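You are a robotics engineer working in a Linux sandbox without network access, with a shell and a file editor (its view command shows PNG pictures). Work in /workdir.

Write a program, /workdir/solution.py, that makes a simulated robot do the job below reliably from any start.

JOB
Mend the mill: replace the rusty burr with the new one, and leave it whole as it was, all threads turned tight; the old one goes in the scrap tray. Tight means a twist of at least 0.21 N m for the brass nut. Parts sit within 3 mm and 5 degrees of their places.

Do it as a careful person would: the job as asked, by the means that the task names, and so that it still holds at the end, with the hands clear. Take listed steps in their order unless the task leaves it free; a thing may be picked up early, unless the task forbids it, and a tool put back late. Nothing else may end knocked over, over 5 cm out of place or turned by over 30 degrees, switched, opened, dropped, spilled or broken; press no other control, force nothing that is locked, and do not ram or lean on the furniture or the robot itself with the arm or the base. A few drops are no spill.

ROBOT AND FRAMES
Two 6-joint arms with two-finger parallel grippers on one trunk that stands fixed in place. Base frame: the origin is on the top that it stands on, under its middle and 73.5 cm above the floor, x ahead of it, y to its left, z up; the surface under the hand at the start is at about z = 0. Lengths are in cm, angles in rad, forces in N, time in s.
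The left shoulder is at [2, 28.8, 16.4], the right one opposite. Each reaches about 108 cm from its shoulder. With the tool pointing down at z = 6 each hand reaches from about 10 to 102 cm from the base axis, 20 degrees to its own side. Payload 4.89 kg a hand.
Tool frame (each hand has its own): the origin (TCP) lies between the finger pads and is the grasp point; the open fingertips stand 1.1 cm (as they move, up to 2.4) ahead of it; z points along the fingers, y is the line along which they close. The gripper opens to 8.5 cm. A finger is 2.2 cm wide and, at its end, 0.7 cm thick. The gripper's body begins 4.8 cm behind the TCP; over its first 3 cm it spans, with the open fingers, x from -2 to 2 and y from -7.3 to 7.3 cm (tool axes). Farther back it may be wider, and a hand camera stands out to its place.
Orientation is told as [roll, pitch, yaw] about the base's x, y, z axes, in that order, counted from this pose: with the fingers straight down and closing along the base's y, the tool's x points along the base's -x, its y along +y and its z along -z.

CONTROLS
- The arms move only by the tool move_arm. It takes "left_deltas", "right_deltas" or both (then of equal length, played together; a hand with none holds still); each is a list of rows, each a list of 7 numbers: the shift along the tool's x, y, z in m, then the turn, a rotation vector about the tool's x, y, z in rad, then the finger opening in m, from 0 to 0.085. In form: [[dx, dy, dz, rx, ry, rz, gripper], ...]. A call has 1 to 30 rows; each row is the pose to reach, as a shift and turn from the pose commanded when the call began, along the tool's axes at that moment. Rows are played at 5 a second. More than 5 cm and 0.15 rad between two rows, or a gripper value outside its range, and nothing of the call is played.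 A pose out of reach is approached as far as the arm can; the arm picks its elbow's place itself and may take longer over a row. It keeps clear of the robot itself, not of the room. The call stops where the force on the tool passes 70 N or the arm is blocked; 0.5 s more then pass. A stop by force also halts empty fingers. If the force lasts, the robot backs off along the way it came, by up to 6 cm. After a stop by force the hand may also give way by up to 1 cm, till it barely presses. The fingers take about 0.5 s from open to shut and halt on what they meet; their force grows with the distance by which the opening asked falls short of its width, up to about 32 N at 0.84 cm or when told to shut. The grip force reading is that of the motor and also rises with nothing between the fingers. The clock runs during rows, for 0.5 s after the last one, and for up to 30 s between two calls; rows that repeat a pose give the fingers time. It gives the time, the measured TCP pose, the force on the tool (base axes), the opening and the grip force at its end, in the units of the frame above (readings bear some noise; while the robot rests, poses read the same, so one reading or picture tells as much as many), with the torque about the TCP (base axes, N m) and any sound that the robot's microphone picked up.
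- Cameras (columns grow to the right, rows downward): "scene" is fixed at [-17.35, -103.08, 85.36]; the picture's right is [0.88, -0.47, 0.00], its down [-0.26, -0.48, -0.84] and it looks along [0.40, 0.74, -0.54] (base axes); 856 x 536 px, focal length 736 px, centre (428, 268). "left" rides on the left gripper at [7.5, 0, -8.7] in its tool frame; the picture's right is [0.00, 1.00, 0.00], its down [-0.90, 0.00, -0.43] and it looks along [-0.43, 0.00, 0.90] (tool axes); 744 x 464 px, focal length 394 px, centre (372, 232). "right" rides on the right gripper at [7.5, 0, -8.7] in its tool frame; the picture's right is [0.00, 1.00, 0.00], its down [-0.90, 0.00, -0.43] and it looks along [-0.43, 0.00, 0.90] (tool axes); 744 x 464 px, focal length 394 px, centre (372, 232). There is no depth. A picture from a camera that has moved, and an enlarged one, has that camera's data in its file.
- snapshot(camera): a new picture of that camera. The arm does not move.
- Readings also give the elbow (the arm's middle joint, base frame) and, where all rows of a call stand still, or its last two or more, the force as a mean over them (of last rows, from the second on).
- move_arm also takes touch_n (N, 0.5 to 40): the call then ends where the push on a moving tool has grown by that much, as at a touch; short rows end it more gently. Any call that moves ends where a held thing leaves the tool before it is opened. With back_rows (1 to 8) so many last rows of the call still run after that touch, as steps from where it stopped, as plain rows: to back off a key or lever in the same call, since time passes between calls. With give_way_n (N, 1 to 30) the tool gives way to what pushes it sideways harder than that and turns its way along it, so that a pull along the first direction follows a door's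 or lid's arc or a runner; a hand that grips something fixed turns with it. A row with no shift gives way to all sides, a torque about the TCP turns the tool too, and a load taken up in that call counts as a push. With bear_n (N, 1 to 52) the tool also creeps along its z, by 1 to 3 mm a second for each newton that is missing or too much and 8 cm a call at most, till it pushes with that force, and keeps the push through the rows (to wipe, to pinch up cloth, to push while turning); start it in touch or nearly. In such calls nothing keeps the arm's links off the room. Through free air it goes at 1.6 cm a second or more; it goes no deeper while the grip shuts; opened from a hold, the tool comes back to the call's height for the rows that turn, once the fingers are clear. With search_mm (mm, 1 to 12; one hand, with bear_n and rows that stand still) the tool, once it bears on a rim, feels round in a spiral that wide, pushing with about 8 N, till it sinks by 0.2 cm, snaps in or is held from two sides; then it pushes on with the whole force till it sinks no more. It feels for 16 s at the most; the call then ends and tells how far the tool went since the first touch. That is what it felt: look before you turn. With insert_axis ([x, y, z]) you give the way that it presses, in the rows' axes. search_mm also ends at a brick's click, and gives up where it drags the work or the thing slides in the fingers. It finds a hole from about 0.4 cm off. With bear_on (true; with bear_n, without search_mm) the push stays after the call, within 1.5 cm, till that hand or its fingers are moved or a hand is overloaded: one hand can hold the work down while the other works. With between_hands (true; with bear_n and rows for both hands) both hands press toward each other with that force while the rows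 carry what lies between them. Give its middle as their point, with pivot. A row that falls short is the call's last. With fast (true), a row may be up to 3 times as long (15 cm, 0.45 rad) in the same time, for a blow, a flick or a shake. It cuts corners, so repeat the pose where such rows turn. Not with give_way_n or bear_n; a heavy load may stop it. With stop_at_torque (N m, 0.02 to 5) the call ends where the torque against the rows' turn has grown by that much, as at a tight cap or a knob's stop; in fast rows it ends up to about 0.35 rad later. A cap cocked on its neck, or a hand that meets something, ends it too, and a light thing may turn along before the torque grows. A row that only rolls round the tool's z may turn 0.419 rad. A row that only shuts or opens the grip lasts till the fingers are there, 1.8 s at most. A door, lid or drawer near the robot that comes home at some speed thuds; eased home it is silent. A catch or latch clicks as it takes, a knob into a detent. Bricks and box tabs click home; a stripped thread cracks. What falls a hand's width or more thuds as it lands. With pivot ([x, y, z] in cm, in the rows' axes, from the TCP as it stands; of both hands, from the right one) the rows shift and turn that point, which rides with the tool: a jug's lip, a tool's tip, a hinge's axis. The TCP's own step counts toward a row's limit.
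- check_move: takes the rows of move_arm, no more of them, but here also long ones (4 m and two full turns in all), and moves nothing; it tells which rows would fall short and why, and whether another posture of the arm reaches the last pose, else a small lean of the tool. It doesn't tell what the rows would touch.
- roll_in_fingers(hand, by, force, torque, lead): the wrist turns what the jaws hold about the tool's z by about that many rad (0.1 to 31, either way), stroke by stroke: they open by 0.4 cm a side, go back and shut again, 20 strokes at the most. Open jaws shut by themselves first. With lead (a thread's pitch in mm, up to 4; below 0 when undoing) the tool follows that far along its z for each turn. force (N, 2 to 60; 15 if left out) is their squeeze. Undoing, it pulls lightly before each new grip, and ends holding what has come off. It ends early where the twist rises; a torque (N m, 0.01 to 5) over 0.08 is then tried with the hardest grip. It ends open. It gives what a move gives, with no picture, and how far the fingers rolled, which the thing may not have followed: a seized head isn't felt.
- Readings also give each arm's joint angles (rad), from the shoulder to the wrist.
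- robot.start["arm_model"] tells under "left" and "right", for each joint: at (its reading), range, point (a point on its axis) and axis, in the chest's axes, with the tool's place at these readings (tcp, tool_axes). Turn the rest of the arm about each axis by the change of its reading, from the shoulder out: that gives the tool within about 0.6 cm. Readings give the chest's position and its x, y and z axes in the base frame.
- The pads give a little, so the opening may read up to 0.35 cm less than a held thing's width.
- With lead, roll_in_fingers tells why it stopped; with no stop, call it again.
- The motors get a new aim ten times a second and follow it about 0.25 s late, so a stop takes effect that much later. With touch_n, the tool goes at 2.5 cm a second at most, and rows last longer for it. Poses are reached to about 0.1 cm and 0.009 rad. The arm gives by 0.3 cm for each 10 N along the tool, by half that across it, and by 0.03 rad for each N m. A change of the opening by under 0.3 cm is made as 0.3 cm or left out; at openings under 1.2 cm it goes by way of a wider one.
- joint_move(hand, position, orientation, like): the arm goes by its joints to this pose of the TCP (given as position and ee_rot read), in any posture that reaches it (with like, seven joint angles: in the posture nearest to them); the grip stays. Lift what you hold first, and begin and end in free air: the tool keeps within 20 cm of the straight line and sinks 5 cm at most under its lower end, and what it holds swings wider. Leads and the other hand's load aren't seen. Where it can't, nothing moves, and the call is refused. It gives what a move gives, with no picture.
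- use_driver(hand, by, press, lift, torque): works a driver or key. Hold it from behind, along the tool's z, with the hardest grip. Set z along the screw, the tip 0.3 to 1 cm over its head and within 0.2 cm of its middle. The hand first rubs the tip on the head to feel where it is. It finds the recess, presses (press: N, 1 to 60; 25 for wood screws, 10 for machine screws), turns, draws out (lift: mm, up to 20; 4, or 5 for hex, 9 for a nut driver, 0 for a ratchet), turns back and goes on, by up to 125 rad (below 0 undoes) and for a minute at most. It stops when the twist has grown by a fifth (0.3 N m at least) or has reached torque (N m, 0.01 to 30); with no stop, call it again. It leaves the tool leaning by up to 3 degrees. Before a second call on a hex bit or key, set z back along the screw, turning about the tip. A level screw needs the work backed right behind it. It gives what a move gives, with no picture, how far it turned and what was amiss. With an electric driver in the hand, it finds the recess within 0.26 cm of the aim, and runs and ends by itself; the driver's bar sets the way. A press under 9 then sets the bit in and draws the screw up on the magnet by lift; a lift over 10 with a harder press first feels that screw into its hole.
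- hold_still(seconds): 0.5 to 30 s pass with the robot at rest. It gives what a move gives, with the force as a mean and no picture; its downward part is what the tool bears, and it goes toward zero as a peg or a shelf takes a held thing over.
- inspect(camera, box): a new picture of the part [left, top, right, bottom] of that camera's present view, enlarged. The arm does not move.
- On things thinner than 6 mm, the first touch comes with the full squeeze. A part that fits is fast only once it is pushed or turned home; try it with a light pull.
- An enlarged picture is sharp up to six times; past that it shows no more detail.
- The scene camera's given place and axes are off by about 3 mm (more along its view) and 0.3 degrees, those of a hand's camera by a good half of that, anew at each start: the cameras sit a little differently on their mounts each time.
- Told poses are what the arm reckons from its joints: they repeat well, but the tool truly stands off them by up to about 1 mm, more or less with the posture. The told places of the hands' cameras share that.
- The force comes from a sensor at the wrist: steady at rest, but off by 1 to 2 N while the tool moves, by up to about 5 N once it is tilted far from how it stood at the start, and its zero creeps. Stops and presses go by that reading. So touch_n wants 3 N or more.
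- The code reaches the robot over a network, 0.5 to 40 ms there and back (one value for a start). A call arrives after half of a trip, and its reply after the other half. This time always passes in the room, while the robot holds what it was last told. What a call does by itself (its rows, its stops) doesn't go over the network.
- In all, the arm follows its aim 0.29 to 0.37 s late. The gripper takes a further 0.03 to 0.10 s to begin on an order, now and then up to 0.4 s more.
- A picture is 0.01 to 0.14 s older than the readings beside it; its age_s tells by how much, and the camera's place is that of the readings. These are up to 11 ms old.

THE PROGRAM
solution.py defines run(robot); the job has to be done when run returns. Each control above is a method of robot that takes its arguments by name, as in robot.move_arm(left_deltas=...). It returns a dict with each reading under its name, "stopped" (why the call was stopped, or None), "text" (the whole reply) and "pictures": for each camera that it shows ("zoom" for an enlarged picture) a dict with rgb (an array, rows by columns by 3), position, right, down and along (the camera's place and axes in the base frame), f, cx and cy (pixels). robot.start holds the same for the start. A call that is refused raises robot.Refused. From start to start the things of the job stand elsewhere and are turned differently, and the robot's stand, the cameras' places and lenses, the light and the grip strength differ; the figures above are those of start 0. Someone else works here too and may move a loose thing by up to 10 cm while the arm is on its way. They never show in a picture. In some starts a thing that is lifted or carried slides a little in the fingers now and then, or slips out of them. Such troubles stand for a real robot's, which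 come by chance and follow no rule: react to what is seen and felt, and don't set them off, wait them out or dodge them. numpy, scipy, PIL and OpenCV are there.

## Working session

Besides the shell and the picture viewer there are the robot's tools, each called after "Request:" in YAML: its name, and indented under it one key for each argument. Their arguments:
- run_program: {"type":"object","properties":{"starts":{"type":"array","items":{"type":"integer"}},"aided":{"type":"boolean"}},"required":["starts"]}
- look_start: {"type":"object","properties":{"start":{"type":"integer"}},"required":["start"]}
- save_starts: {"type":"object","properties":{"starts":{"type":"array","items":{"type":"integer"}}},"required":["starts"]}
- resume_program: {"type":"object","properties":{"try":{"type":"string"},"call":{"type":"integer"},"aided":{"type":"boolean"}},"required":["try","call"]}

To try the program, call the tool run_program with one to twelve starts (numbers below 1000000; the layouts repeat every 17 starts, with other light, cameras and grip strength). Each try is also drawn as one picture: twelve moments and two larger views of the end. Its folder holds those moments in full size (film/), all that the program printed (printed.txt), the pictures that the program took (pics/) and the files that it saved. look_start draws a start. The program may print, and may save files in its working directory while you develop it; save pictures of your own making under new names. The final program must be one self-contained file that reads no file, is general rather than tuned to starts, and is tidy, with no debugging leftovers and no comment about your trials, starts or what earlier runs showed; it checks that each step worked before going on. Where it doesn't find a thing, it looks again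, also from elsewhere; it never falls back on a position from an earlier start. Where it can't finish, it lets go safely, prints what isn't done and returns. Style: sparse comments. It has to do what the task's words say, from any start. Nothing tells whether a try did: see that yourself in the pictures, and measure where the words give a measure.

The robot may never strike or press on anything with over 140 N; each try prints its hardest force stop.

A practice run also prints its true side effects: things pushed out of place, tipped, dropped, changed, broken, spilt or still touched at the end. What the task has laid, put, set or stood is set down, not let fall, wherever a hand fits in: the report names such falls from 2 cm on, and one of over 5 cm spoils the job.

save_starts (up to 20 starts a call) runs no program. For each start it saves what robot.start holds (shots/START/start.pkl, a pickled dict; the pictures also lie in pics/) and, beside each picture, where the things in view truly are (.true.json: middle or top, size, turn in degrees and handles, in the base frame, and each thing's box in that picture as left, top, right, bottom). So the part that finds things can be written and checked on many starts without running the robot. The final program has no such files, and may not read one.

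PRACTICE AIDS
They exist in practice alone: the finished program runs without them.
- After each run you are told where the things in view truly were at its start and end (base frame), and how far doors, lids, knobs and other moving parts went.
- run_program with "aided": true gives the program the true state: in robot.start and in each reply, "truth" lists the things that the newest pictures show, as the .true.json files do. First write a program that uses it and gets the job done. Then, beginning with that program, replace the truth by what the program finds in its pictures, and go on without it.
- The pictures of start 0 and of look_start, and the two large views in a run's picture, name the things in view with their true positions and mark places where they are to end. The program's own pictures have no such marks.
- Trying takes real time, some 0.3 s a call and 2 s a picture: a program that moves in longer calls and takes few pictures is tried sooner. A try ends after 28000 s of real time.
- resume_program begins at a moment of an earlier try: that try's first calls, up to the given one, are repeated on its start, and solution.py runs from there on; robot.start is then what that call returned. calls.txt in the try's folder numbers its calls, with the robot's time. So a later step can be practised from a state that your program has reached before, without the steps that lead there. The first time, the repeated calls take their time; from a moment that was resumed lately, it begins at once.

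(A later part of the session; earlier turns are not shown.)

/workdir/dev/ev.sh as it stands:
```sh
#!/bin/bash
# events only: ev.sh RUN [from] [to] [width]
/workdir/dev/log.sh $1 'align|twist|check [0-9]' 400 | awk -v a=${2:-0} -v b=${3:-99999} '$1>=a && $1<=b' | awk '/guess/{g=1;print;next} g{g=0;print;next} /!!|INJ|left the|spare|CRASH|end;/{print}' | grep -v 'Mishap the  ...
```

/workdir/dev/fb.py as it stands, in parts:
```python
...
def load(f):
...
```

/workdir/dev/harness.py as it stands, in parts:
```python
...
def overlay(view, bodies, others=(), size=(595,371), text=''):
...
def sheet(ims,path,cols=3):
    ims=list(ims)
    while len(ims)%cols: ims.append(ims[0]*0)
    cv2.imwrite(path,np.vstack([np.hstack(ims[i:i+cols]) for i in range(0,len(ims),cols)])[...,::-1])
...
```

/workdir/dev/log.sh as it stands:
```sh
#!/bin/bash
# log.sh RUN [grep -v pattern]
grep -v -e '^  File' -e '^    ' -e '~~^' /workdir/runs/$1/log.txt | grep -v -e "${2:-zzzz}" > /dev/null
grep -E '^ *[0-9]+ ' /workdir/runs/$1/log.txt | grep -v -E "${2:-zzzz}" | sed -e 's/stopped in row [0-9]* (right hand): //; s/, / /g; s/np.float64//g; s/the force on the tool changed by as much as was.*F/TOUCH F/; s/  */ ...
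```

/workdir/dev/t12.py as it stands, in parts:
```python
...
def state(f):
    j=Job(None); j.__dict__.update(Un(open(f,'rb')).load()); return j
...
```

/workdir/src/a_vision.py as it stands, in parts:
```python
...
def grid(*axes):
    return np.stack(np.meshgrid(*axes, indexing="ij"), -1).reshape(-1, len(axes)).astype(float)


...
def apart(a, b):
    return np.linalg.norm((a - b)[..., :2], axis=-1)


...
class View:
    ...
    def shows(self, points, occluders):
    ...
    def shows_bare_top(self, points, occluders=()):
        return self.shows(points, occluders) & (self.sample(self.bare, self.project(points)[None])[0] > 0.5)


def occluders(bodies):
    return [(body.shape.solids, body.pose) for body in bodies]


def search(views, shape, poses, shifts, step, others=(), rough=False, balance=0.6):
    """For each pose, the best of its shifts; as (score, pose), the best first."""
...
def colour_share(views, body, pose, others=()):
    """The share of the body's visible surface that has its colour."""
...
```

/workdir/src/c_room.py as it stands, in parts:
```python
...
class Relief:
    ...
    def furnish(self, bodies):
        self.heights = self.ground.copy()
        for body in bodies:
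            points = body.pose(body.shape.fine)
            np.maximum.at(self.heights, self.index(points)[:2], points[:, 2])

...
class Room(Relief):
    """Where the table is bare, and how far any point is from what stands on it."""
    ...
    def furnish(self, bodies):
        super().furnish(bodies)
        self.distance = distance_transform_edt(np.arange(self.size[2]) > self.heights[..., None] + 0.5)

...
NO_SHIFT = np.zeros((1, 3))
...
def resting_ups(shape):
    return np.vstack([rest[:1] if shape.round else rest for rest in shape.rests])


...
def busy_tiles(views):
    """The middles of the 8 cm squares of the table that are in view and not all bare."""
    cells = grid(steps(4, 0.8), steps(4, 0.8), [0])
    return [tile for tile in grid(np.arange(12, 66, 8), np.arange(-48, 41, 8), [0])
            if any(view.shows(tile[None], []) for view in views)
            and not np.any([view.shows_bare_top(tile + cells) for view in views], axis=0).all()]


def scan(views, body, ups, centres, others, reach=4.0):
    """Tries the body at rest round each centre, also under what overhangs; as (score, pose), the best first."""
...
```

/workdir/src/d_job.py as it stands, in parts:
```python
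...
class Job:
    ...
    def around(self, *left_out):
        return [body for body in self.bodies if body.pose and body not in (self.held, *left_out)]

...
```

```bash
cd /workdir; for s in 45 47; do echo "=== $s"; dev/ev.sh 028_start$s | head -60; done
```

```text
=== 45
 137 INJECTED drop of hopper at [33.8 9.6 29.4]
 178 guess [9.6 34.8 6.6] t73 -> no cpu 78
 187 guess [26.4 9.2 6.6] t73 -> ok cpu 100
 187 hopper q0.77 [26.25 9.72 4.77] y143.3 t72.7 TRUE [26.3 9.7] y-43.0 t73 z-2.6 #18
 196 SLIP [41.89 12.04 25.82] F [-0.3 -0.1 -0.3] w 0.0
 218 guess [41.8 12.1 13.4] t0 -> ok cpu 117
 218 rusty burr q0.80 [41.87 11.99 8.46] y-42.4 t0.1 TRUE [41.9 12.0] y-132.0 t0 z8.5 #21
 262 spare grip [-5.33 -0.93 8.23] w 0.57 tilt in part 45 world 29 rest 1.82
 328 INJECTED drop of spacer at [33.7 -1.7 25.5]
 351 guess [33.2 -2.4 0.5] t0 -> ok cpu 128
 351 spacer q0.86 [33.38 -2.24 -0.01] y0.5 t0.0 TRUE [33.4 -2.3] y-177.0 t0 z0.0 #52
 362 INJECTED drop of spacer at [35.9 2.2 26.5]
 385 guess [36.0 1.6 0.5] t0 -> ok cpu 132
 385 spacer q0.74 [35.87 1.67 -0.00] y-19.8 t0.0 TRUE [35.9 1.7] y-160.0 t0 z0.0 #55
 386 spare grip [0.09 0.34 2.64] w 2.85 tilt in part 15 world 15 rest 0.20
 393 spare grip [-0.11 -0.20 2.65] w 2.85 tilt in part 30 world 30 rest 0.81
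 585 end; tight True t=982 real 1438 s cpu 139 s
=== 47
 104 !! check_mill the mill is not where it was
 125 guess [36.7 14.6 10.3] t0 -> ok cpu 25
 125 mill q0.75 [36.79 14.46 -0.00] y154.9 t0.0 TRUE [36.7 14.4] y-25.0 t0 z0.0 #11
 174 INJECTED drop of rusty burr at [35.5 -1.5 14.2]
 197 guess [62.8 -14.0 2.0] t100 -> no cpu 92
 197 rusty burr q0.37 [61.05 -12.40 3.39] y-82.9 t32.7 TRUE [34.0 4.4] y-18.0 t52 z-1.0 #25
 212 guess [62.8 -14.0 2.0] t100 -> no cpu 146
 212 rusty burr q0.32 [61.09 -12.89 2.94] y-30.0 t92.9 TRUE [34.0 4.4] y-18.0 t52 z-1.0 #26
 221 guess [34.0 3.6 4.8] t100 -> ok cpu 154
 221 rusty burr q0.80 [34.10 4.36 5.36] y-32.3 t52.2 TRUE [34.0 4.4] y-18.0 t52 z-1.0 #27
 222 spare grip [-0.00 -1.04 5.10] w 2.98 tilt in part 30 world 38 rest 0.81
 271 INJECTED drop of hopper at [42.1 -1.4 21.3]
 294 guess [44.0 -2.0 6.3] t80 -> ok cpu 226
 294 hopper q0.80 [44.32 -2.29 4.77] y20.5 t72.9 TRUE [44.2 -2.3] y8.0 t73 z-3.2 #41
 295 spare grip [-5.33 -0.93 8.23] w 0.57 tilt in part 45 world 32 rest 1.82
 385 INJECTED drop of brass nut at [39.4 3.2 21.5]
 408 guess [40.0 1.2 0.8] t0 -> ok cpu 238
 408 brass nut q0.70 [40.00 1.09 -0.51] y34.0 t0.8 TRUE [39.9 1.1] y68.0 t180 z0.0 #66
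 408 !! choose_grip the brass nut cannot be taken hold of
 482 guess [40.0 1.2 0.8] t0 -> ok cpu 254
 482 brass nut q0.69 [40.02 1.09 -0.49] y34.0 t0.4 TRUE [39.9 1.1] y68.0 t180 z0.0 #82
 523 !! check_mill the mill is not where it was
 544 guess [36.7 14.6 10.3] t0 -> ok cpu 261
 544 mill q0.84 [36.81 14.46 -0.00] y64.9 t0.0 TRUE [36.7 14.4] y-25.0 t0 z0.0 #92
 595 spare grip [0.45 0.78 2.86] w 3.08 tilt in part 0 world 0 rest ((0.0) array([0. 0. 1.]))
 712 !! tighten the nut does not come tight
 719 !! check_resting the brass nut is not where it was
 740 guess [36.8 14.5 20.1] t0 -> ok cpu 271
 740 brass nut q0.71 [36.72 14.49 18.84] y155.2 t5.0 TRUE [36.7 14.4] y76.0 t175 z19.2 #121
 762 !! check_resting the brass nut is not where it was
 783 guess [36.8 14.5 20.2] t0 -> ok cpu 274
 783 brass nut q0.69 [36.75 14.53 18.86] y165.1 t5.1 TRUE [36.8 14.5] y41.0 t175 z19.2 #128
 804 !! check_resting the brass nut is not where it was
 825 guess [36.8 14.3 20.2] t0 -> ok cpu 278
 825 brass nut q0.73 [36.71 14.45 18.86] y-171.8 t4.7 TRUE [36.7 14.4] y-93.0 t175 z19.2 #135
      2  925 !! tighten the nut does not come tight
1014 !! check_resting the brass nut is not where it was
1035 guess [36.8 14.5 20.2] t0 -> ok cpu 284
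1035 brass nut q0.71 [36.73 14.48 18.84] y166.7 t4.7 TRUE [36.7 14.4] y20.0 t175 z19.1 #148
      3 1135 !! tighten the nut does not come tight
1299 !! work Unfinished the nut does not come tight
1301 end; tight False t=2708 real 4094 s cpu 286 s
```

```bash
cd /workdir; ls runs/028_start47 | head -80 | tr '\n' ' '; cat dev/fb.py | head -60; cat dev/t10.py; cat dev/t8.py
```

```text
calls.txt close_1035.pkl close_125.pkl close_197.pkl close_212.pkl close_221.pkl close_294.pkl close_408.pkl close_482.pkl close_544.pkl close_740.pkl close_783.pkl close_825.pkl film film.png fits0.jpg fits1.jpg fits10.jpg fits2.jpg fits3.jpg fits4.jpg fits5.jpg fits6.jpg fits7.jpg fits8.jpg fits9.jpg log.txt pics printed.txt solution.py state_1.pk state_101.pk state_1010.pk state_1017.pk state_1035.pk state_1056.pk state_107.pk state_1138.pk state_1219.pk state_125.pk state_1299.pk state_135.pk state_143.pk state_154.pk state_162.pk state_179.pk state_19.pk state_221.pk state_240.pk state_261.pk state_276.pk state_294.pk state_303.pk state_312.pk state_334.pk state_356.pk state_375.pk state_390.pk state_408.pk state_411.pk state_420.pk state_428.pk state_437.pk state_445.pk state_456.pk state_464.pk state_482.pk state_511.pk state_526.pk state_544.pk state_552.pk state_574.pk state_594.pk state_602.pk state_610.pk state_636.pk state_7.pk state_715.pk state_722.pk state_740.pk import pickle,json,time,sys,glob
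exec(open('/workdir/solution.py').read().split('# ================= dev')[0])
H=open('/workdir/dev/harness.py').read(); exec(H[H.index('def overlay'):H.index('_TRUE={}')])
Hand.__init__=lambda h,r:None
def load(f):
    d=pickle.load(open(f,'rb')); j=Job(None); P=lambda p:p and Pose(*p)
    by={b.name:b for b in j.bodies}
    for n,p in d['bodies'].items():
        if n in by: by[n].pose=P(p)
    for n,y in d['seat_yaw'].items():
        if n in by: by[n].seat_yaw=y
    j.stack=[by[n] for n in d['stack']]; b=by[d['name']]; b.last_seen=P(d['last']); b.pose=None
    V=[View(v,Pose(v['p'],v['R']),v['w'],v['err']) for v in d['views']]
    return j,b,V,d
exec(open('dev/fb.py').read())
from multiprocessing import Pool
def one(f):
    j,b,V,d=load(f)
    if not V or not d['truth']: return
    j.room=Room([],[]); s=j.outward(b); out=[]
    t=time.process_time(); rank=None; n=0
    for n,g in enumerate(j.guesses(V,s),1):
        if apart(g(s.shape.middle),np.array(d['truth']['centre']))<2.5 and rank is None: rank=n;break
    out.append('%s/%d %.0fs'%(rank,n,time.process_time()-t)+(' t%.0f z%.1f'%(np.degrees(g.tilt),g.p[2]) if rank else ''))
    return '%s %s t%s z%s nv%d: '%(f[5:-4],b.name,d['truth']['tilt'],d['truth']['foot_top_z'][0],len(V))+' | '.join(out)
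cv2.setNumThreads(1)
F=['runs/%s.pkl'%a for a in sys.argv[1:]]
for r in Pool(2).imap(one,F,1):
    if r: print(r,flush=True)
exec(open('dev/fb.py').read())
from multiprocessing import Pool
def one(f):
    j,b,V,d=load(f)
    if len(V)<2 or not d['truth']: return None
    guess=Pose(*d['guess']); s=j.outward(b); c=np.array(d['truth']['centre'])
    p=locate(V,s,guess,j.around(b),isinstance(b,Part))
    near=apart(guess(b.shape.middle),c)<3
    ok=p and apart(p(b.shape.middle),c)<1.2
    return ('TP' if ok else 'FP' if p else 'FN' if near else 'TN'),f,b.name
cv2.setNumThreads(1)
R=[r for r in Pool(2).map(one,sorted(glob.glob('runs/02[345]_*/close_*.pkl')),1) if r]
import collections
print(collections.Counter(r[0] for r in R),[r for r in R if r[0][0]=='F'])
```

```bash
cd /workdir; cat > dev/show.py <<'E'
import sys,pickle,cv2,numpy as np
ims=[]
for f in sys.argv[2:]:
    d=pickle.load(open('runs/%s.pkl'%f,'rb'))
    for v in d['views'][:3]: ims.append(cv2.resize(v['rgb'],(558,348),interpolation=cv2.INTER_AREA))
    while len(ims)%3: ims.append(ims[0]*0)
cv2.imwrite(sys.argv[1],np.vstack([np.hstack(ims[i:i+3]) for i in range(0,len(ims),3)])[...,::-1])
E
ls runs/028_start48/*.pkl runs/028_start50/*.pkl runs/028_start46/*.pkl; python3 dev/show.py /tmp/a.jpg 028_start47/close_408 028_start47/close_740
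```

```text
runs/028_start46/close_145.pkl
runs/028_start46/close_178.pkl
runs/028_start46/close_182.pkl
runs/028_start46/close_204.pkl
runs/028_start46/close_213.pkl
runs/028_start46/close_228.pkl
runs/028_start46/close_237.pkl
runs/028_start46/close_240.pkl
runs/028_start46/close_249.pkl
runs/028_start46/close_264.pkl
runs/028_start46/close_273.pkl
runs/028_start46/close_282.pkl
runs/028_start46/wide_136.pkl
runs/028_start46/wide_169.pkl
runs/028_start46/wide_219.pkl
runs/028_start46/wide_255.pkl
runs/028_start48/close_126.pkl
runs/028_start48/close_160.pkl
runs/028_start48/close_230.pkl
runs/028_start48/close_245.pkl
runs/028_start48/close_262.pkl
runs/028_start48/close_277.pkl
runs/028_start48/close_286.pkl
runs/028_start48/wide_117.pkl
runs/028_start48/wide_151.pkl
runs/028_start48/wide_221.pkl
runs/028_start48/wide_236.pkl
runs/028_start48/wide_268.pkl
runs/028_start50/close_127.pkl
runs/028_start50/close_215.pkl
runs/028_start50/close_224.pkl
runs/028_start50/close_239.pkl
runs/028_start50/close_254.pkl
runs/028_start50/close_263.pkl
runs/028_start50/wide_118.pkl
runs/028_start50/wide_206.pkl
runs/028_start50/wide_230.pkl
runs/028_start50/wide_245.pkl
```

View /tmp/a.jpg

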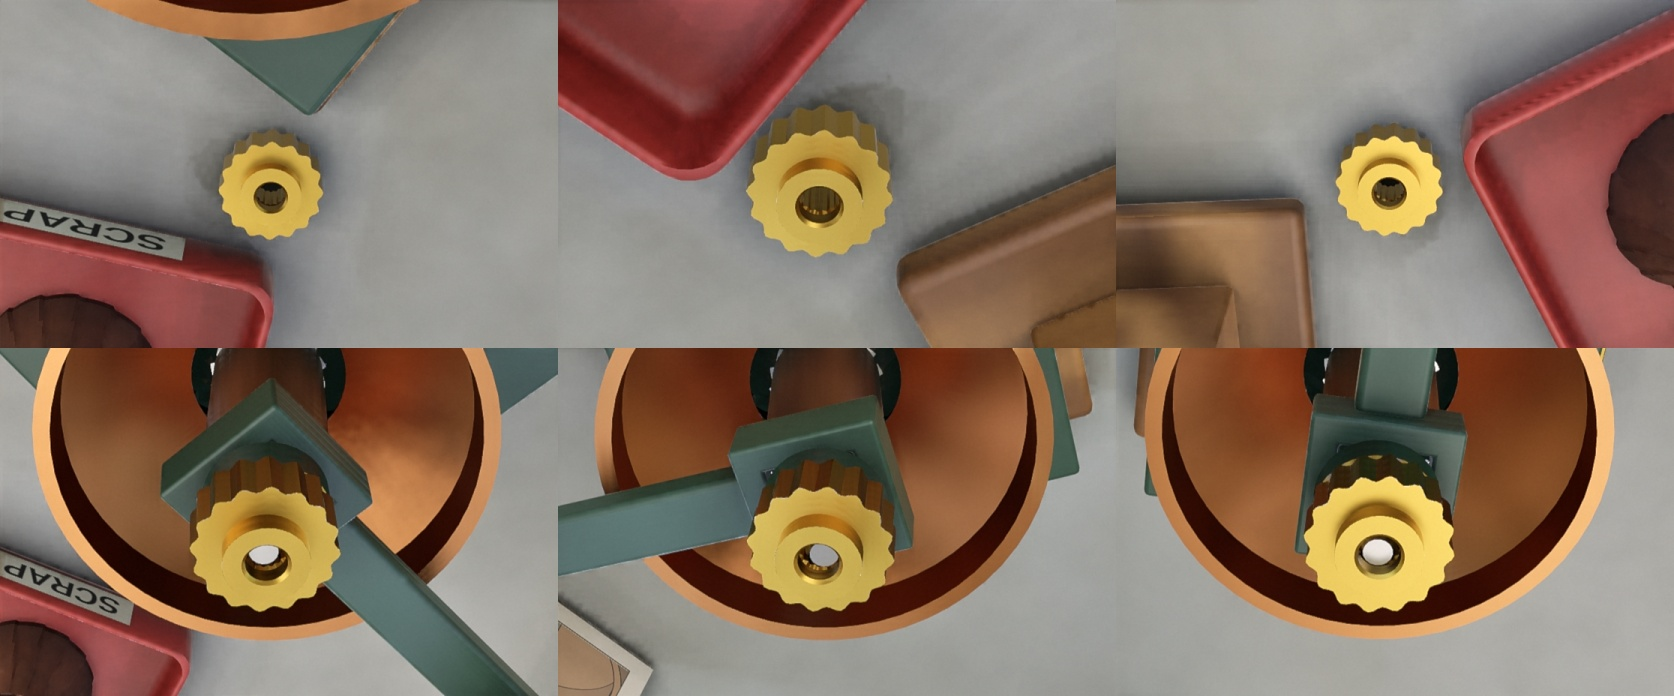

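```bash
cd /workdir; python3 dev/show.py /tmp/a.jpg 028_start48/wide_221 028_start48/wide_236 028_start50/wide_206 028_start50/wide_230
```

```text
(no output)
```

View /tmp/a.jpg

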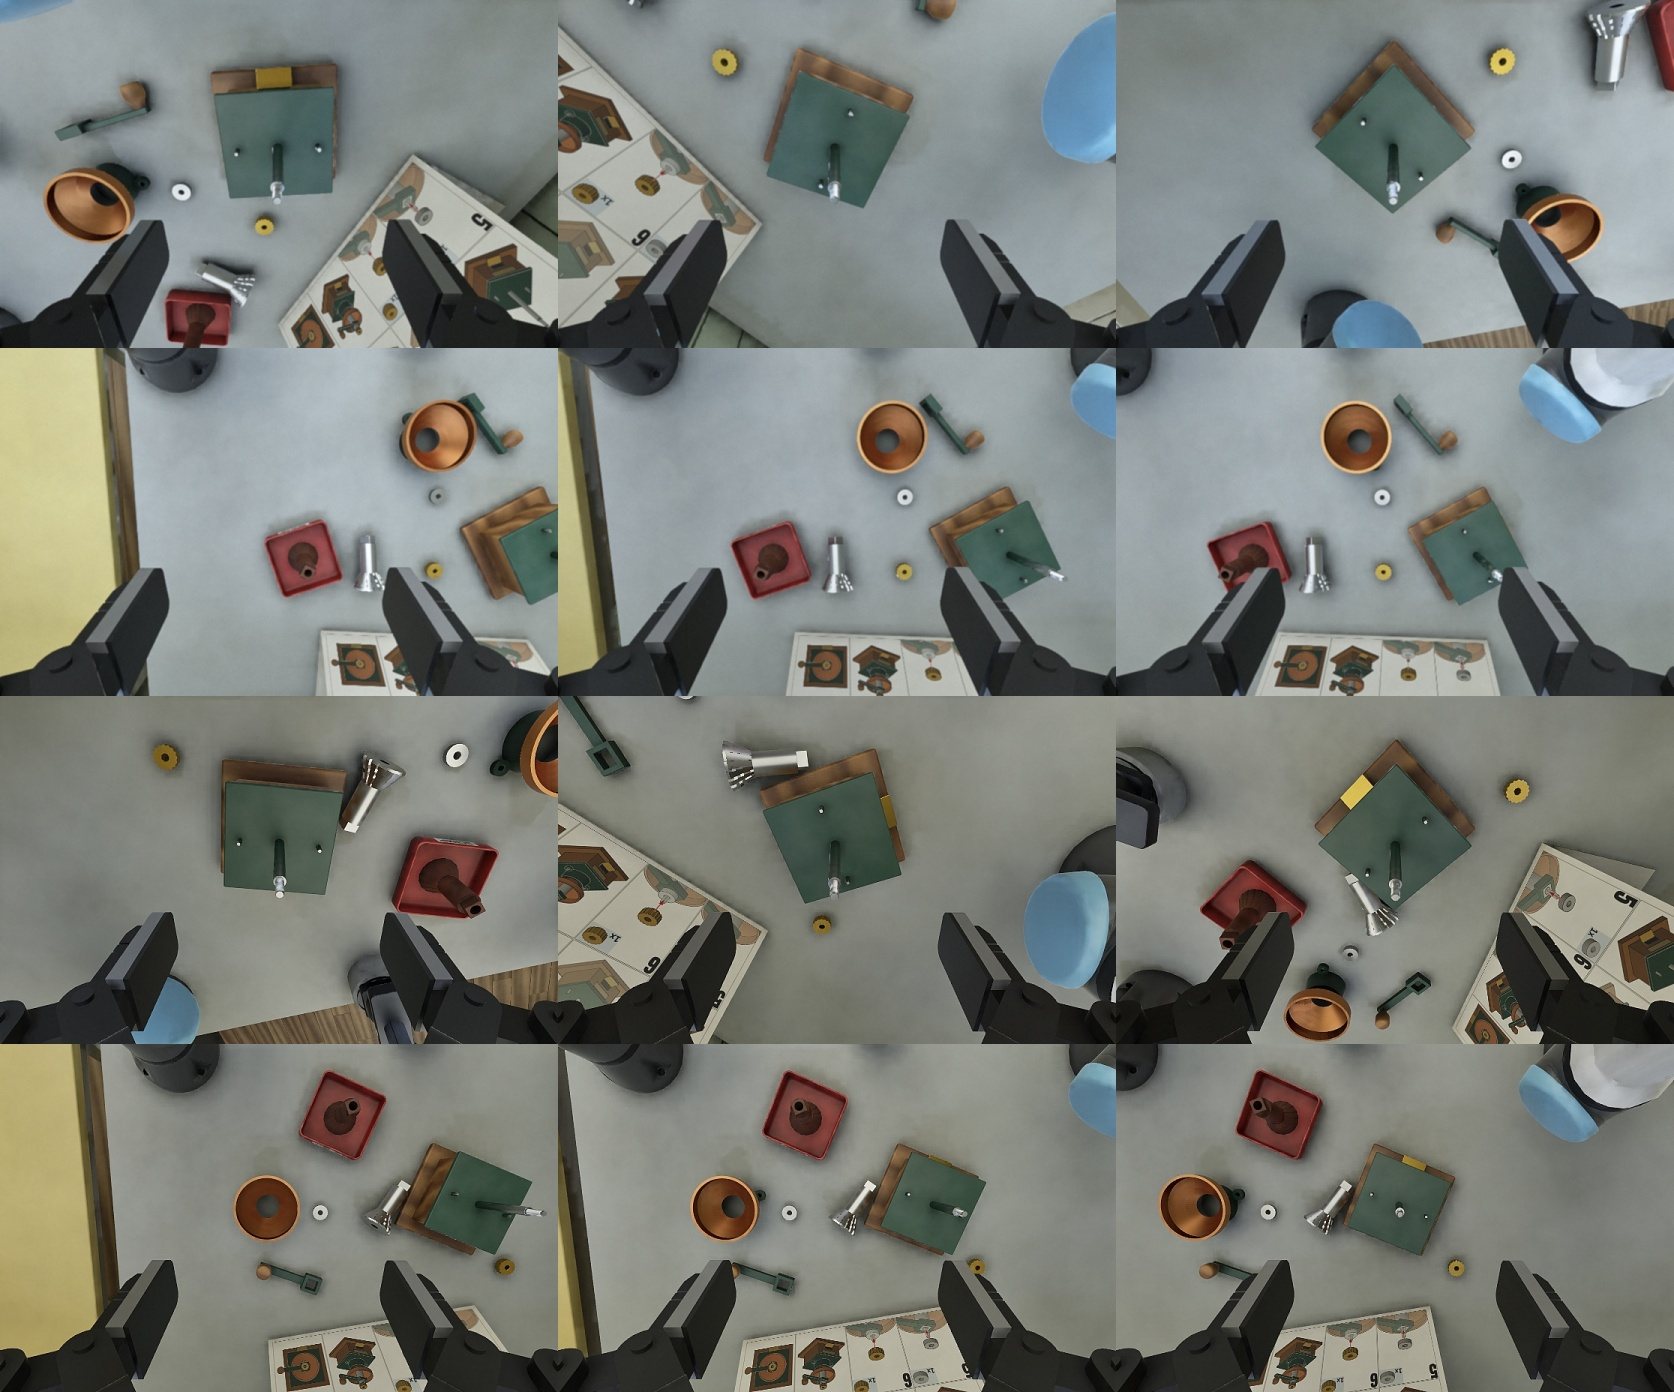

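```bash
cd /workdir; cat > dev/t13.py <<'E'
exec(open('dev/fb.py').read())
ims=[]
for a in sys.argv[1:]:
    j,b,V,d=load('runs/%s.pkl'%a); j.room=Room([],[])
    c=np.array(d['truth']['centre']); print(a,d['truth'])
    T=busy_tiles(V); T.sort(key=lambda t:apart(t,c)); print(T[:2],len(T))
    others=j.around(b)
    f=scan(V,b,resting_ups(b.shape),T[:2],others)
    for s,p in f[:4]:
        s2=search(V,b.shape,[p],NO_SHIFT,.4,others,rough=b.shape.round)[0][0]
        print('%.2f %.2f'%(s,s2),p(b.shape.middle).round(1),'t%.0f'%np.degrees(p.tilt),'col %.2f'%colour_share(V,b,p,others))
    for v in V: ims.append(overlay(v,[(b.shape,f[0][1])]))
sheet(ims,'/tmp/a.jpg')
E
python3 dev/t13.py 028_start48/wide_221 028_start48/wide_236 028_start50/wide_206 028_start50/wide_230
```

```text
028_start48/wide_221 {'name': 'new burr', 'centre': [44.1, -7.0, 2.2], 'size': [6.1, 6.1, 9.8], 'yaw': -79.0, 'tilt': 99, 'foot_top_z': [-2.9, 7.2]}
[array([44., -8.,  0.]), array([44.,  0.,  0.])] 49
0.18 0.17 [44.4 -7.2  2. ] t100 col 1.00
0.16 0.17 [44.  -6.4  2. ] t100 col 1.00
0.15 0.13 [44.4 -6.8  2. ] t100 col 1.00
0.14 0.18 [48.  -8.8  2. ] t100 col 0.91
028_start48/wide_236 {'name': 'new burr', 'centre': [44.1, -7.0, 2.2], 'size': [6.1, 6.1, 9.8], 'yaw': -79.0, 'tilt': 99, 'foot_top_z': [-2.9, 7.2]}
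[array([44., -8.,  0.]), array([44.,  0.,  0.])] 54
0.15 0.10 [42.  -6.4  2. ] t100 col 1.00
0.14 0.17 [42. -8.  2.] t100 col 1.00
0.13 0.10 [43.2  3.6  6.6] t0 col 0.77
0.11 0.09 [46.   2.8  3.5] t100 col 0.80
028_start50/wide_206 {'name': 'new burr', 'centre': [34.0, -3.4, 2.1], 'size': [6.1, 6.1, 9.8], 'yaw': -161.0, 'tilt': 100, 'foot_top_z': [-2.5, 6.6]}
[array([36.,  0.,  0.]), array([36., -8.,  0.])] 51
0.16 0.16 [33.6 -4.   2. ] t100 col 0.90
0.12 0.16 [33.6 -4.   2. ] t100 col 0.90
0.12 0.14 [35.2 -2.4  3. ] t100 col 0.66
0.11 0.09 [39.6 -4.   2. ] t100 col 0.96
028_start50/wide_230 {'name': 'new burr', 'centre': [34.0, -3.4, 2.1], 'size': [6.1, 6.1, 9.8], 'yaw': -161.0, 'tilt': 100, 'foot_top_z': [-2.5, 6.6]}
[array([36.,  0.,  0.]), array([36., -8.,  0.])] 54
0.16 0.17 [33.6 -3.6  2. ] t100 col 0.82
0.15 0.16 [36.4  3.2 10.3] t100 col 0.82
0.14 0.14 [37.2  2.8 10.3] t100 col 0.73
0.12 0.13 [36.8 -5.2  3.4] t100 col 0.94
```

View /tmp/a.jpg

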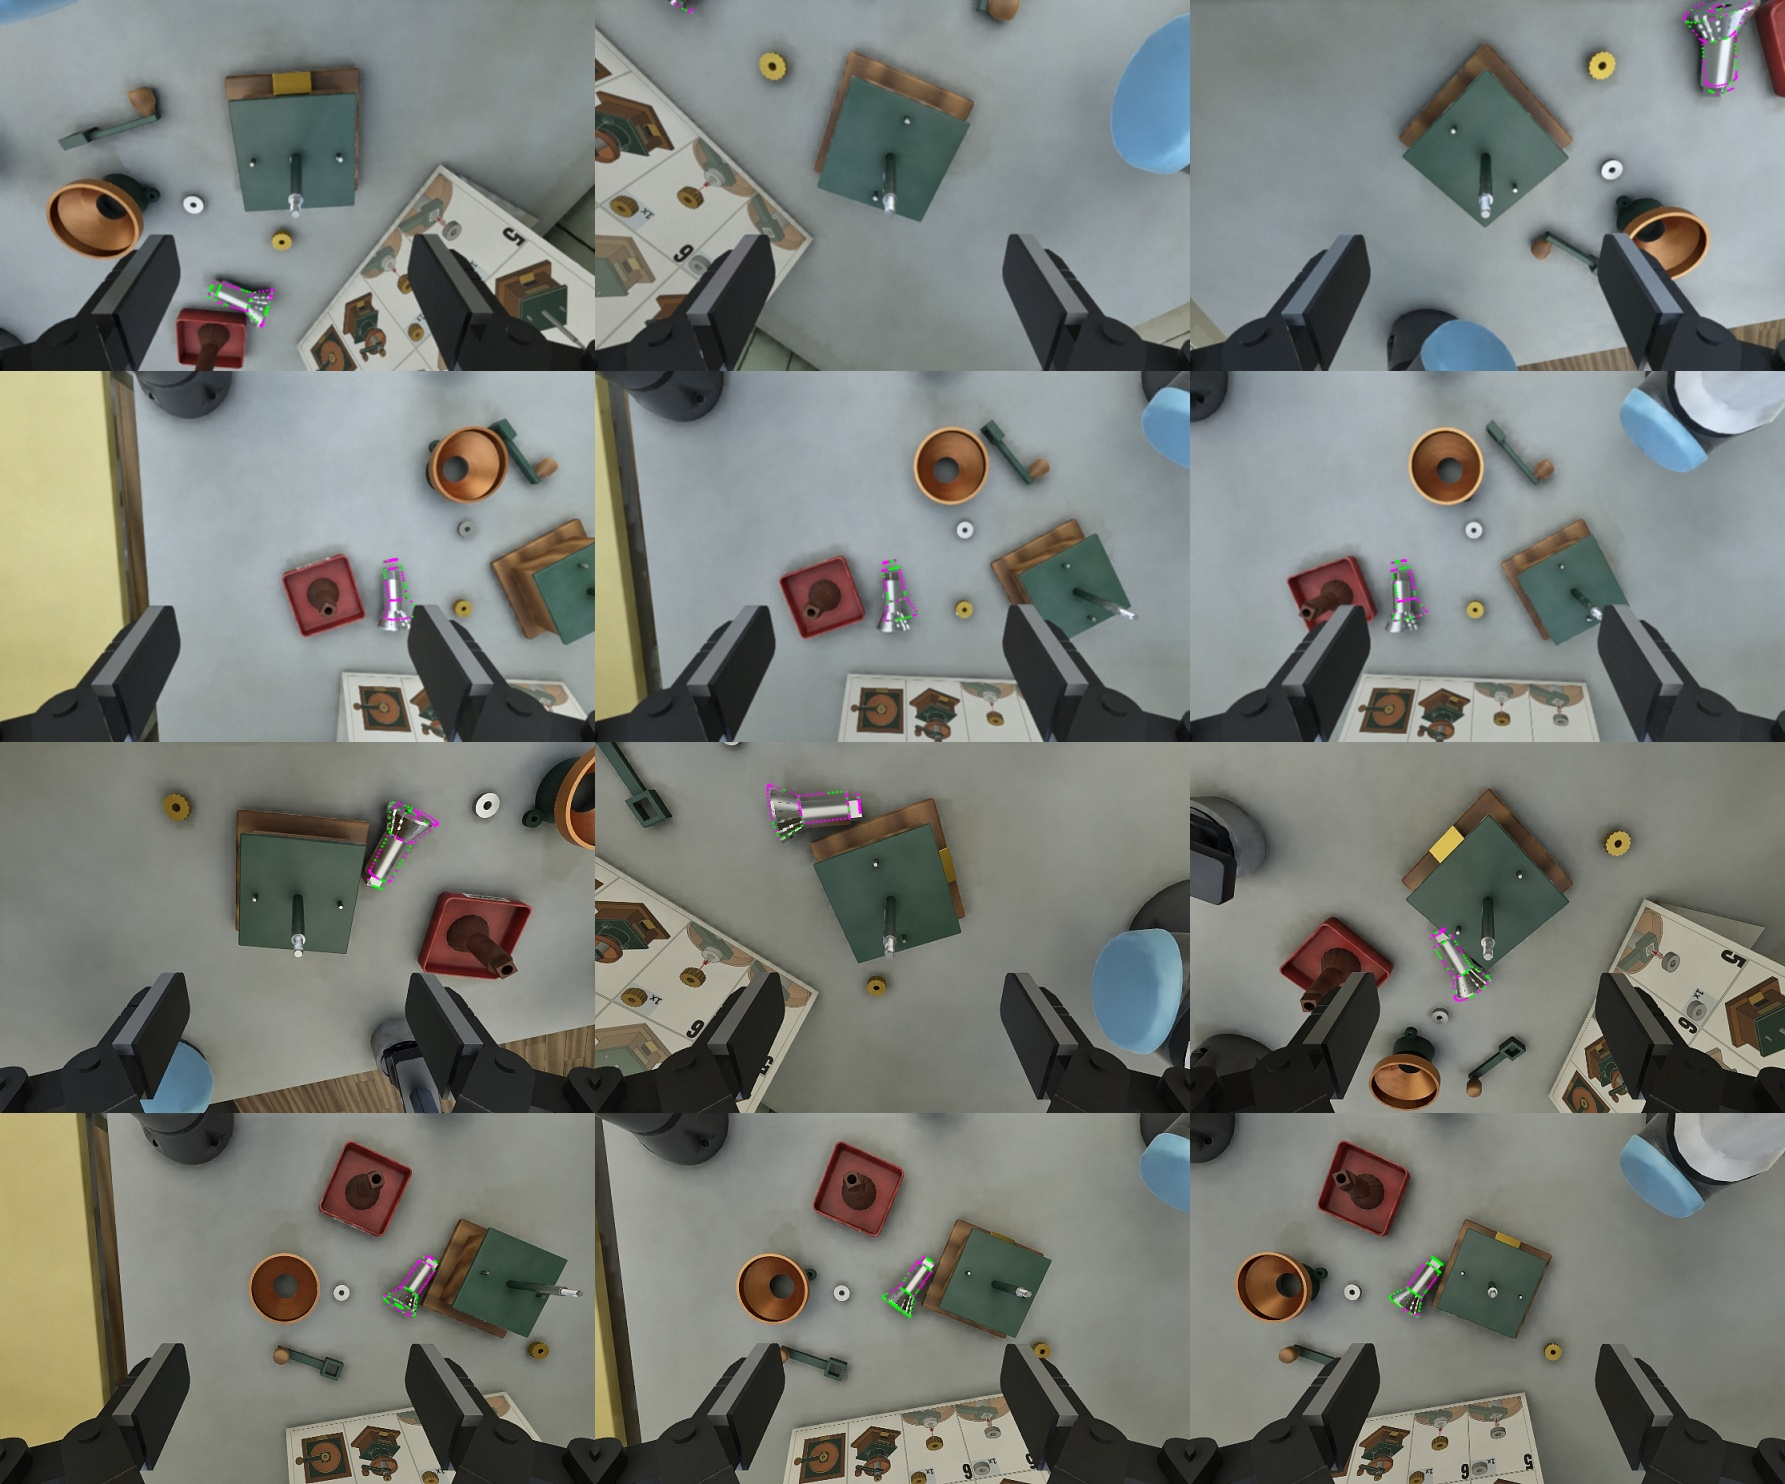

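```bash
cd /workdir; grep -h -E "new burr q.*TRUE.* t(9|10)[0-9] " runs/0{1,2}*/log.txt | head -0; for f in runs/0{1,2}*/log.txt; do grep -E -B1 "new burr q.*TRUE.* t(9|10)[0-9] " $f | grep -A1 guess | grep -v '^--' | sed "s|^|$(dirname $f | cut -c6-) |" | cut -c1-150; done | head -50
```

```text
028_start48  230  guess [16.4 4.0 8.9] t100 -> no cpu 124
028_start48  230  new burr q0.29 [20.80 1.90 6.27] y-61.1 t52.6  TRUE [44.1, -7.0] y-79.0 t99 z-2.9 #26
028_start48  245  guess [62.4 -10.8 2.0] t100 -> no cpu 181
028_start48  245  new burr q0.40 [62.29 -10.76 0.27] y-18.4 t90.7  TRUE [44.1, -7.0] y-79.0 t99 z-2.9 #27
028_start48  277  guess [32.4 4.4 5.8] t0 -> no cpu 239
028_start48  277  new burr q0.28 [31.26 4.69 3.56] y-36.2 t158.4  TRUE [44.1, -7.0] y-79.0 t99 z-2.9 #28
028_start48  286  guess [62.8 -9.6 2.0] t100 -> no cpu 248
028_start48  286  new burr q0.45 [61.97 -9.78 4.46] y-62.5 t91.2  TRUE [44.1, -7.0] y-79.0 t99 z-2.9 #29
028_start50  215  guess [63.6 -8.8 2.0] t100 -> no cpu 95
028_start50  215  new burr q0.39 [63.06 -10.06 6.57] y148.6 t83.9  TRUE [34.0, -3.4] y-161.0 t100 z-2.5 #27
028_start50  224  guess [45.6 -28.0 5.8] t100 -> no cpu 103
028_start50  224  new burr q0.24 [46.00 -26.05 3.37] y-75.4 t170.6  TRUE [34.0, -3.4] y-161.0 t100 z-2.5 #28
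028_start50  239  guess [64.0 -21.2 2.0] t100 -> no cpu 160
028_start50  239  new burr q0.41 [63.63 -19.60 3.64] y-42.7 t82.9  TRUE [34.0, -3.4] y-161.0 t100 z-2.5 #29
028_start50  254  guess [35.2 -14.8 5.8] t0 -> no cpu 217
028_start50  254  new burr q0.28 [35.26 -16.82 2.95] y-161.9 t166.1  TRUE [34.0, -3.4] y-161.0 t100 z-2.5 #30
028_start50  263  guess [64.0 -20.8 2.0] t100 -> no cpu 226
028_start50  263  new burr q0.39 [63.63 -19.66 3.72] y-38.0 t83.1  TRUE [34.0, -3.4] y-161.0 t100 z-2.5 #31
```

```bash
cd /workdir; cat dev/t12.py; cat dev/ed.py; ls runs/*/state_1.pk | wc -l; ls runs/02[5-8]*/wide_*.pkl | wc -l; du -sh runs; df -h . | tail -1
```

```text
exec(open('dev/fb.py').read())
class Un(pickle.Unpickler):
    def persistent_load(s,n): return globals()[n]
def state(f):
    j=Job(None); j.__dict__.update(Un(open(f,'rb')).load()); return j
if __name__=='__main__':
  ims=[]
  for r in sorted(glob.glob('runs/02[56]_start*')):
    fs=sorted(glob.glob(r+'/state_*.pk'),key=lambda f:int(f.split('_')[-1][:-3]))
    j=state(fs[2]); R=j.room
    im=np.zeros(R.bare.shape+(3,),np.uint8)+60; im[R.bare]=(200,200,200); im[R.ground>20]=(200,60,60); im[R.ground==12]=(60,60,200); im[(R.heights>0)&(R.ground<0)]=(60,200,60)
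    im=cv2.resize(im[::-1,::-1],None,fx=3,fy=3,interpolation=cv2.INTER_NEAREST)
    for x in (50,60,70): cv2.line(im,(0,(79-x)*3),(330,(79-x)*3),(255,255,0),1)
    cv2.putText(im,r[-2:],(3,250),0,.6,(255,255,255),1); ims.append(im)
  sheet(ims,'pics/t12.png',6)
import sys
class F:
    def __init__(s,p): s.p='/workdir/'+p; s.s=open(s.p).read()
    def rep(s,a,b):
        assert a in s.s, a
        s.s=s.s.replace(a,b); open(s.p,'w').write(s.s)
    def between(s,a,b,new):
        i=s.s.index(a); k=s.s.index(b,i); s.s=s.s[:i]+new+s.s[k:]; open(s.p,'w').write(s.s)
A,B,C,D,H=[F(p) for p in ('src/a_vision.py','src/b_hand.py','src/c_room.py','src/d_job.py','dev/harness.py')]
44
168
4.3G	runs
/dev/vda        252G  5.8G   76G   8% /
```

```bash
cd /workdir; cp -r src src_v028; cat > dev/t14.py <<'E'
__name__='x'
exec(open('dev/t12.py').read())
from multiprocessing import Pool
def spots(room,views,bodies):
    cells = grid(np.arange(room.size[0]), np.arange(room.size[1]), [0]) + room.LOW
    seen, bare = np.zeros((2, len(cells)), int)
    for view in views:
        seen += view.shows(cells, occluders(bodies))
        bare += view.shows_bare_top(cells, occluders(bodies))
    room.furnish(bodies)
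    cov=((seen>1)&(bare==0)).reshape(room.size[:2])&(distance_transform_edt(room.heights<0)>1.1)
    cov2=cv2.morphologyEx(np.uint8(cov),cv2.MORPH_OPEN,np.ones((2,2)))
    n,l,st,ce=cv2.connectedComponentsWithStats(cov2)
    return cov,cov2,[(s[4],np.r_[c[::-1],0]+room.LOW) for s,c in zip(st[1:],ce[1:])]
def one(f):
    j,b,V,d=load(f)
    if not V or not d['truth']: return
    r=f.rsplit('/',1)[0]; n=int(f.split('_')[-1][:-4])
    fs=[x for x in sorted(glob.glob(r+'/state_*.pk'),key=lambda f:int(f.split('_')[-1][:-3])) if int(x.split('_')[-1][:-3])<n]
    if not fs: return
    room=state(fs[-1]).room
    cov,cov2,S=spots(room,V,j.around(b)); c=np.array(d['truth']['centre'])
    hit=[int(a) for a,p in S if apart(p,c)<4.5]
    im=np.zeros(cov.shape+(3,),np.uint8)+60; im[room.heights>0]=(60,160,60); im[room.ground>0]=(120,60,60); im[cov]=(150,150,150); im[cov2>0]=255
    im=cv2.resize(im[::-1,::-1],None,fx=2,fy=2,interpolation=cv2.INTER_NEAREST)
    cv2.circle(im,(int((49.5-c[1])*2),int((79.5-c[0])*2)),10,(255,255,0),1); cv2.putText(im,f[5:8]+' '+f[14:16]+' %d '%n+b.name,(2,165),0,.4,(255,255,255),1)
    return '%s %s t%s z%s nv%d hit %s others %s'%(f[5:-4],b.name,d['truth']['tilt'],d['truth']['foot_top_z'][0],len(V),hit,[int(a) for a,p in S if apart(p,c)>=4.5]),im
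cv2.setNumThreads(1)
R=[r for r in Pool(2).map(one,sorted(glob.glob('runs/028_*/wide_*.pkl')),1) if r]
for r in R: print(r[0])
sheet([r[1] for r in R[:64]],'/tmp/a.jpg',8)
E
python3 dev/t14.py | cut -c5-130
```

```text
Traceback (most recent call last):
  File "/workdir/dev/t14.py", line 29, in <module>
    R=[r for r in Pool(2).map(one,sorted(glob.glob('runs/028_*/wide_*.pkl')),1) if r]
                  ~~~~~~~~~~~^^^^^^^^^^^^^^^^^^^^^^^^^^^^^^^^^^^^^^^^^^^^^^^^^^
_pickle.PicklingError: Can't pickle <function one at 0x7f3719b76b60>: attribute lookup one on x failed
```

```bash
cd /workdir; sed -i "s/^exec(open('dev\/t12.py').read())/&\n__name__='__main__'/" dev/t14.py; python3 dev/t14.py | cut -c10-130
```

```text
33/wide_231 crank t165 z-2.7 nv3 hit [] others [18, 29]
33/wide_268 crank t165 z-2.7 nv3 hit [34] others [16]
33/wide_305 crank t165 z-2.7 nv3 hit [] others [34, 20]
33/wide_342 crank t165 z-2.7 nv3 hit [38] others [17]
33/wide_380 crank t165 z-2.7 nv3 hit [51] others []
33/wide_418 crank t165 z-2.7 nv3 hit [61] others []
33/wide_455 crank t165 z-2.7 nv3 hit [49] others [11]
33/wide_493 crank t165 z-2.7 nv3 hit [] others [34, 17]
34/wide_170 rusty burr t100 z-2.5 nv3 hit [67] others []
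34/wide_209 rusty burr t99 z-2.5 nv3 hit [] others []
34/wide_264 hopper t14 z-1.0 nv3 hit [84] others []
34/wide_322 crank t0 z0.0 nv3 hit [] others []
34/wide_347 crank t0 z0.0 nv3 hit [] others [4, 4]
34/wide_380 crank t0 z0.0 nv3 hit [] others []
37/wide_149 hopper t10 z-0.2 nv3 hit [68] others []
37/wide_182 hopper t0 z0.4 nv3 hit [] others []
37/wide_217 rusty burr t94 z-1.5 nv3 hit [15] others [11, 9]
37/wide_249 scrap tray t0 z0.0 nv3 hit [] others [32]
42/wide_1015 mill t0 z0.0 nv3 hit [313] others []
42/wide_167 hopper t0 z8.5 nv3 hit [] others [26]
42/wide_204 hopper t0 z0.0 nv3 hit [94] others []
42/wide_386 brass nut t180 z0.0 nv3 hit [14] others [32]
42/wide_521 brass nut t180 z0.0 nv3 hit [11] others [32]
42/wide_657 brass nut t180 z0.0 nv3 hit [11] others [30]
42/wide_806 brass nut t180 z0.0 nv3 hit [14] others [32]
42/wide_951 brass nut t180 z0.0 nv3 hit [14] others [32]
42/wide_99 brass nut t180 z0.0 nv3 hit [11] others [10]
43/wide_170 rusty burr t0 z0.0 nv3 hit [25] others [4]
44/wide_117 spacer t0 z0.0 nv3 hit [20] others []
44/wide_169 hopper t180 z0.0 nv3 hit [105] others [156, 6]
44/wide_204 rusty burr t102 z-1.8 nv3 hit [26] others [7]
44/wide_243 rusty burr t100 z-2.0 nv3 hit [] others []
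44/wide_267 rusty burr t100 z-2.0 nv3 hit [] others []
44/wide_291 rusty burr t100 z-2.0 nv3 hit [] others [62]
44/wide_349 hopper t180 z0.0 nv3 hit [134] others [156, 20]
44/wide_377 hopper t180 z0.0 nv3 hit [128] others [156, 22]
44/wide_414 hopper t180 z0.0 nv3 hit [130] others [164, 29]
44/wide_455 hopper t180 z0.0 nv3 hit [143] others [158, 19]
44/wide_496 hopper t180 z0.0 nv3 hit [134] others [162, 26]
44/wide_535 hopper t180 z0.0 nv3 hit [133] others [159, 20]
44/wide_574 hopper t180 z0.0 nv3 hit [133] others [159, 22]
45/wide_151 hopper t73 z-2.6 nv3 hit [70] others [4]
45/wide_209 rusty burr t0 z8.5 nv3 hit [] others []
45/wide_342 spacer t0 z0.0 nv3 hit [15] others [9]
45/wide_376 spacer t0 z0.0 nv3 hit [13] others [17]
46/wide_136 crank t20 z14.0 nv3 hit [] others []
46/wide_169 crank t165 z-2.7 nv3 hit [66] others []
46/wide_219 crank t165 z-2.7 nv3 hit [95] others [4]
46/wide_255 crank t165 z-2.7 nv3 hit [] others [46]
47/wide_1026 brass nut t175 z19.1 nv3 hit [] others []
47/wide_116 mill t0 z0.0 nv3 hit [321] others []
47/wide_188 rusty burr t52 z-1.0 nv3 hit [21] others []
47/wide_203 rusty burr t52 z-1.0 nv3 hit [21] others []
47/wide_285 hopper t73 z-3.2 nv3 hit [81] others [12]
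47/wide_399 brass nut t180 z0.0 nv3 hit [10] others [10]
47/wide_473 brass nut t180 z0.0 nv3 hit [10] others [9]
47/wide_535 mill t0 z0.0 nv3 hit [247] others []
47/wide_731 brass nut t175 z19.2 nv3 hit [] others []
47/wide_774 brass nut t175 z19.2 nv3 hit [] others []
47/wide_816 brass nut t175 z19.2 nv3 hit [] others []
48/wide_117 spacer t0 z0.0 nv3 hit [20] others []
48/wide_151 crank t90 z-0.3 nv3 hit [60] others []
48/wide_221 new burr t99 z-2.9 nv3 hit [68] others []
48/wide_236 new burr t99 z-2.9 nv3 hit [75] others []
48/wide_268 new burr t99 z-2.9 nv3 hit [65] others []
49/wide_105 brass nut t139 z12.0 nv3 hit [] others []
49/wide_167 hopper t0 z8.5 nv3 hit [] others []
49/wide_205 brass nut t0 z0.0 nv3 hit [18] others [4]
49/wide_257 new burr t0 z8.5 nv3 hit [] others []
49/wide_294 new burr t0 z0.0 nv3 hit [40] others []
49/wide_93 brass nut t139 z12.0 nv3 hit [] others [4]
49/wide_99 brass nut t139 z12.0 nv3 hit [] others []
50/wide_118 spacer t0 z0.0 nv3 hit [14] others []
50/wide_206 new burr t100 z-2.5 nv3 hit [36] others []
50/wide_230 new burr t100 z-2.5 nv3 hit [58] others []
50/wide_245 new burr t100 z-2.5 nv3 hit [49] others []
```

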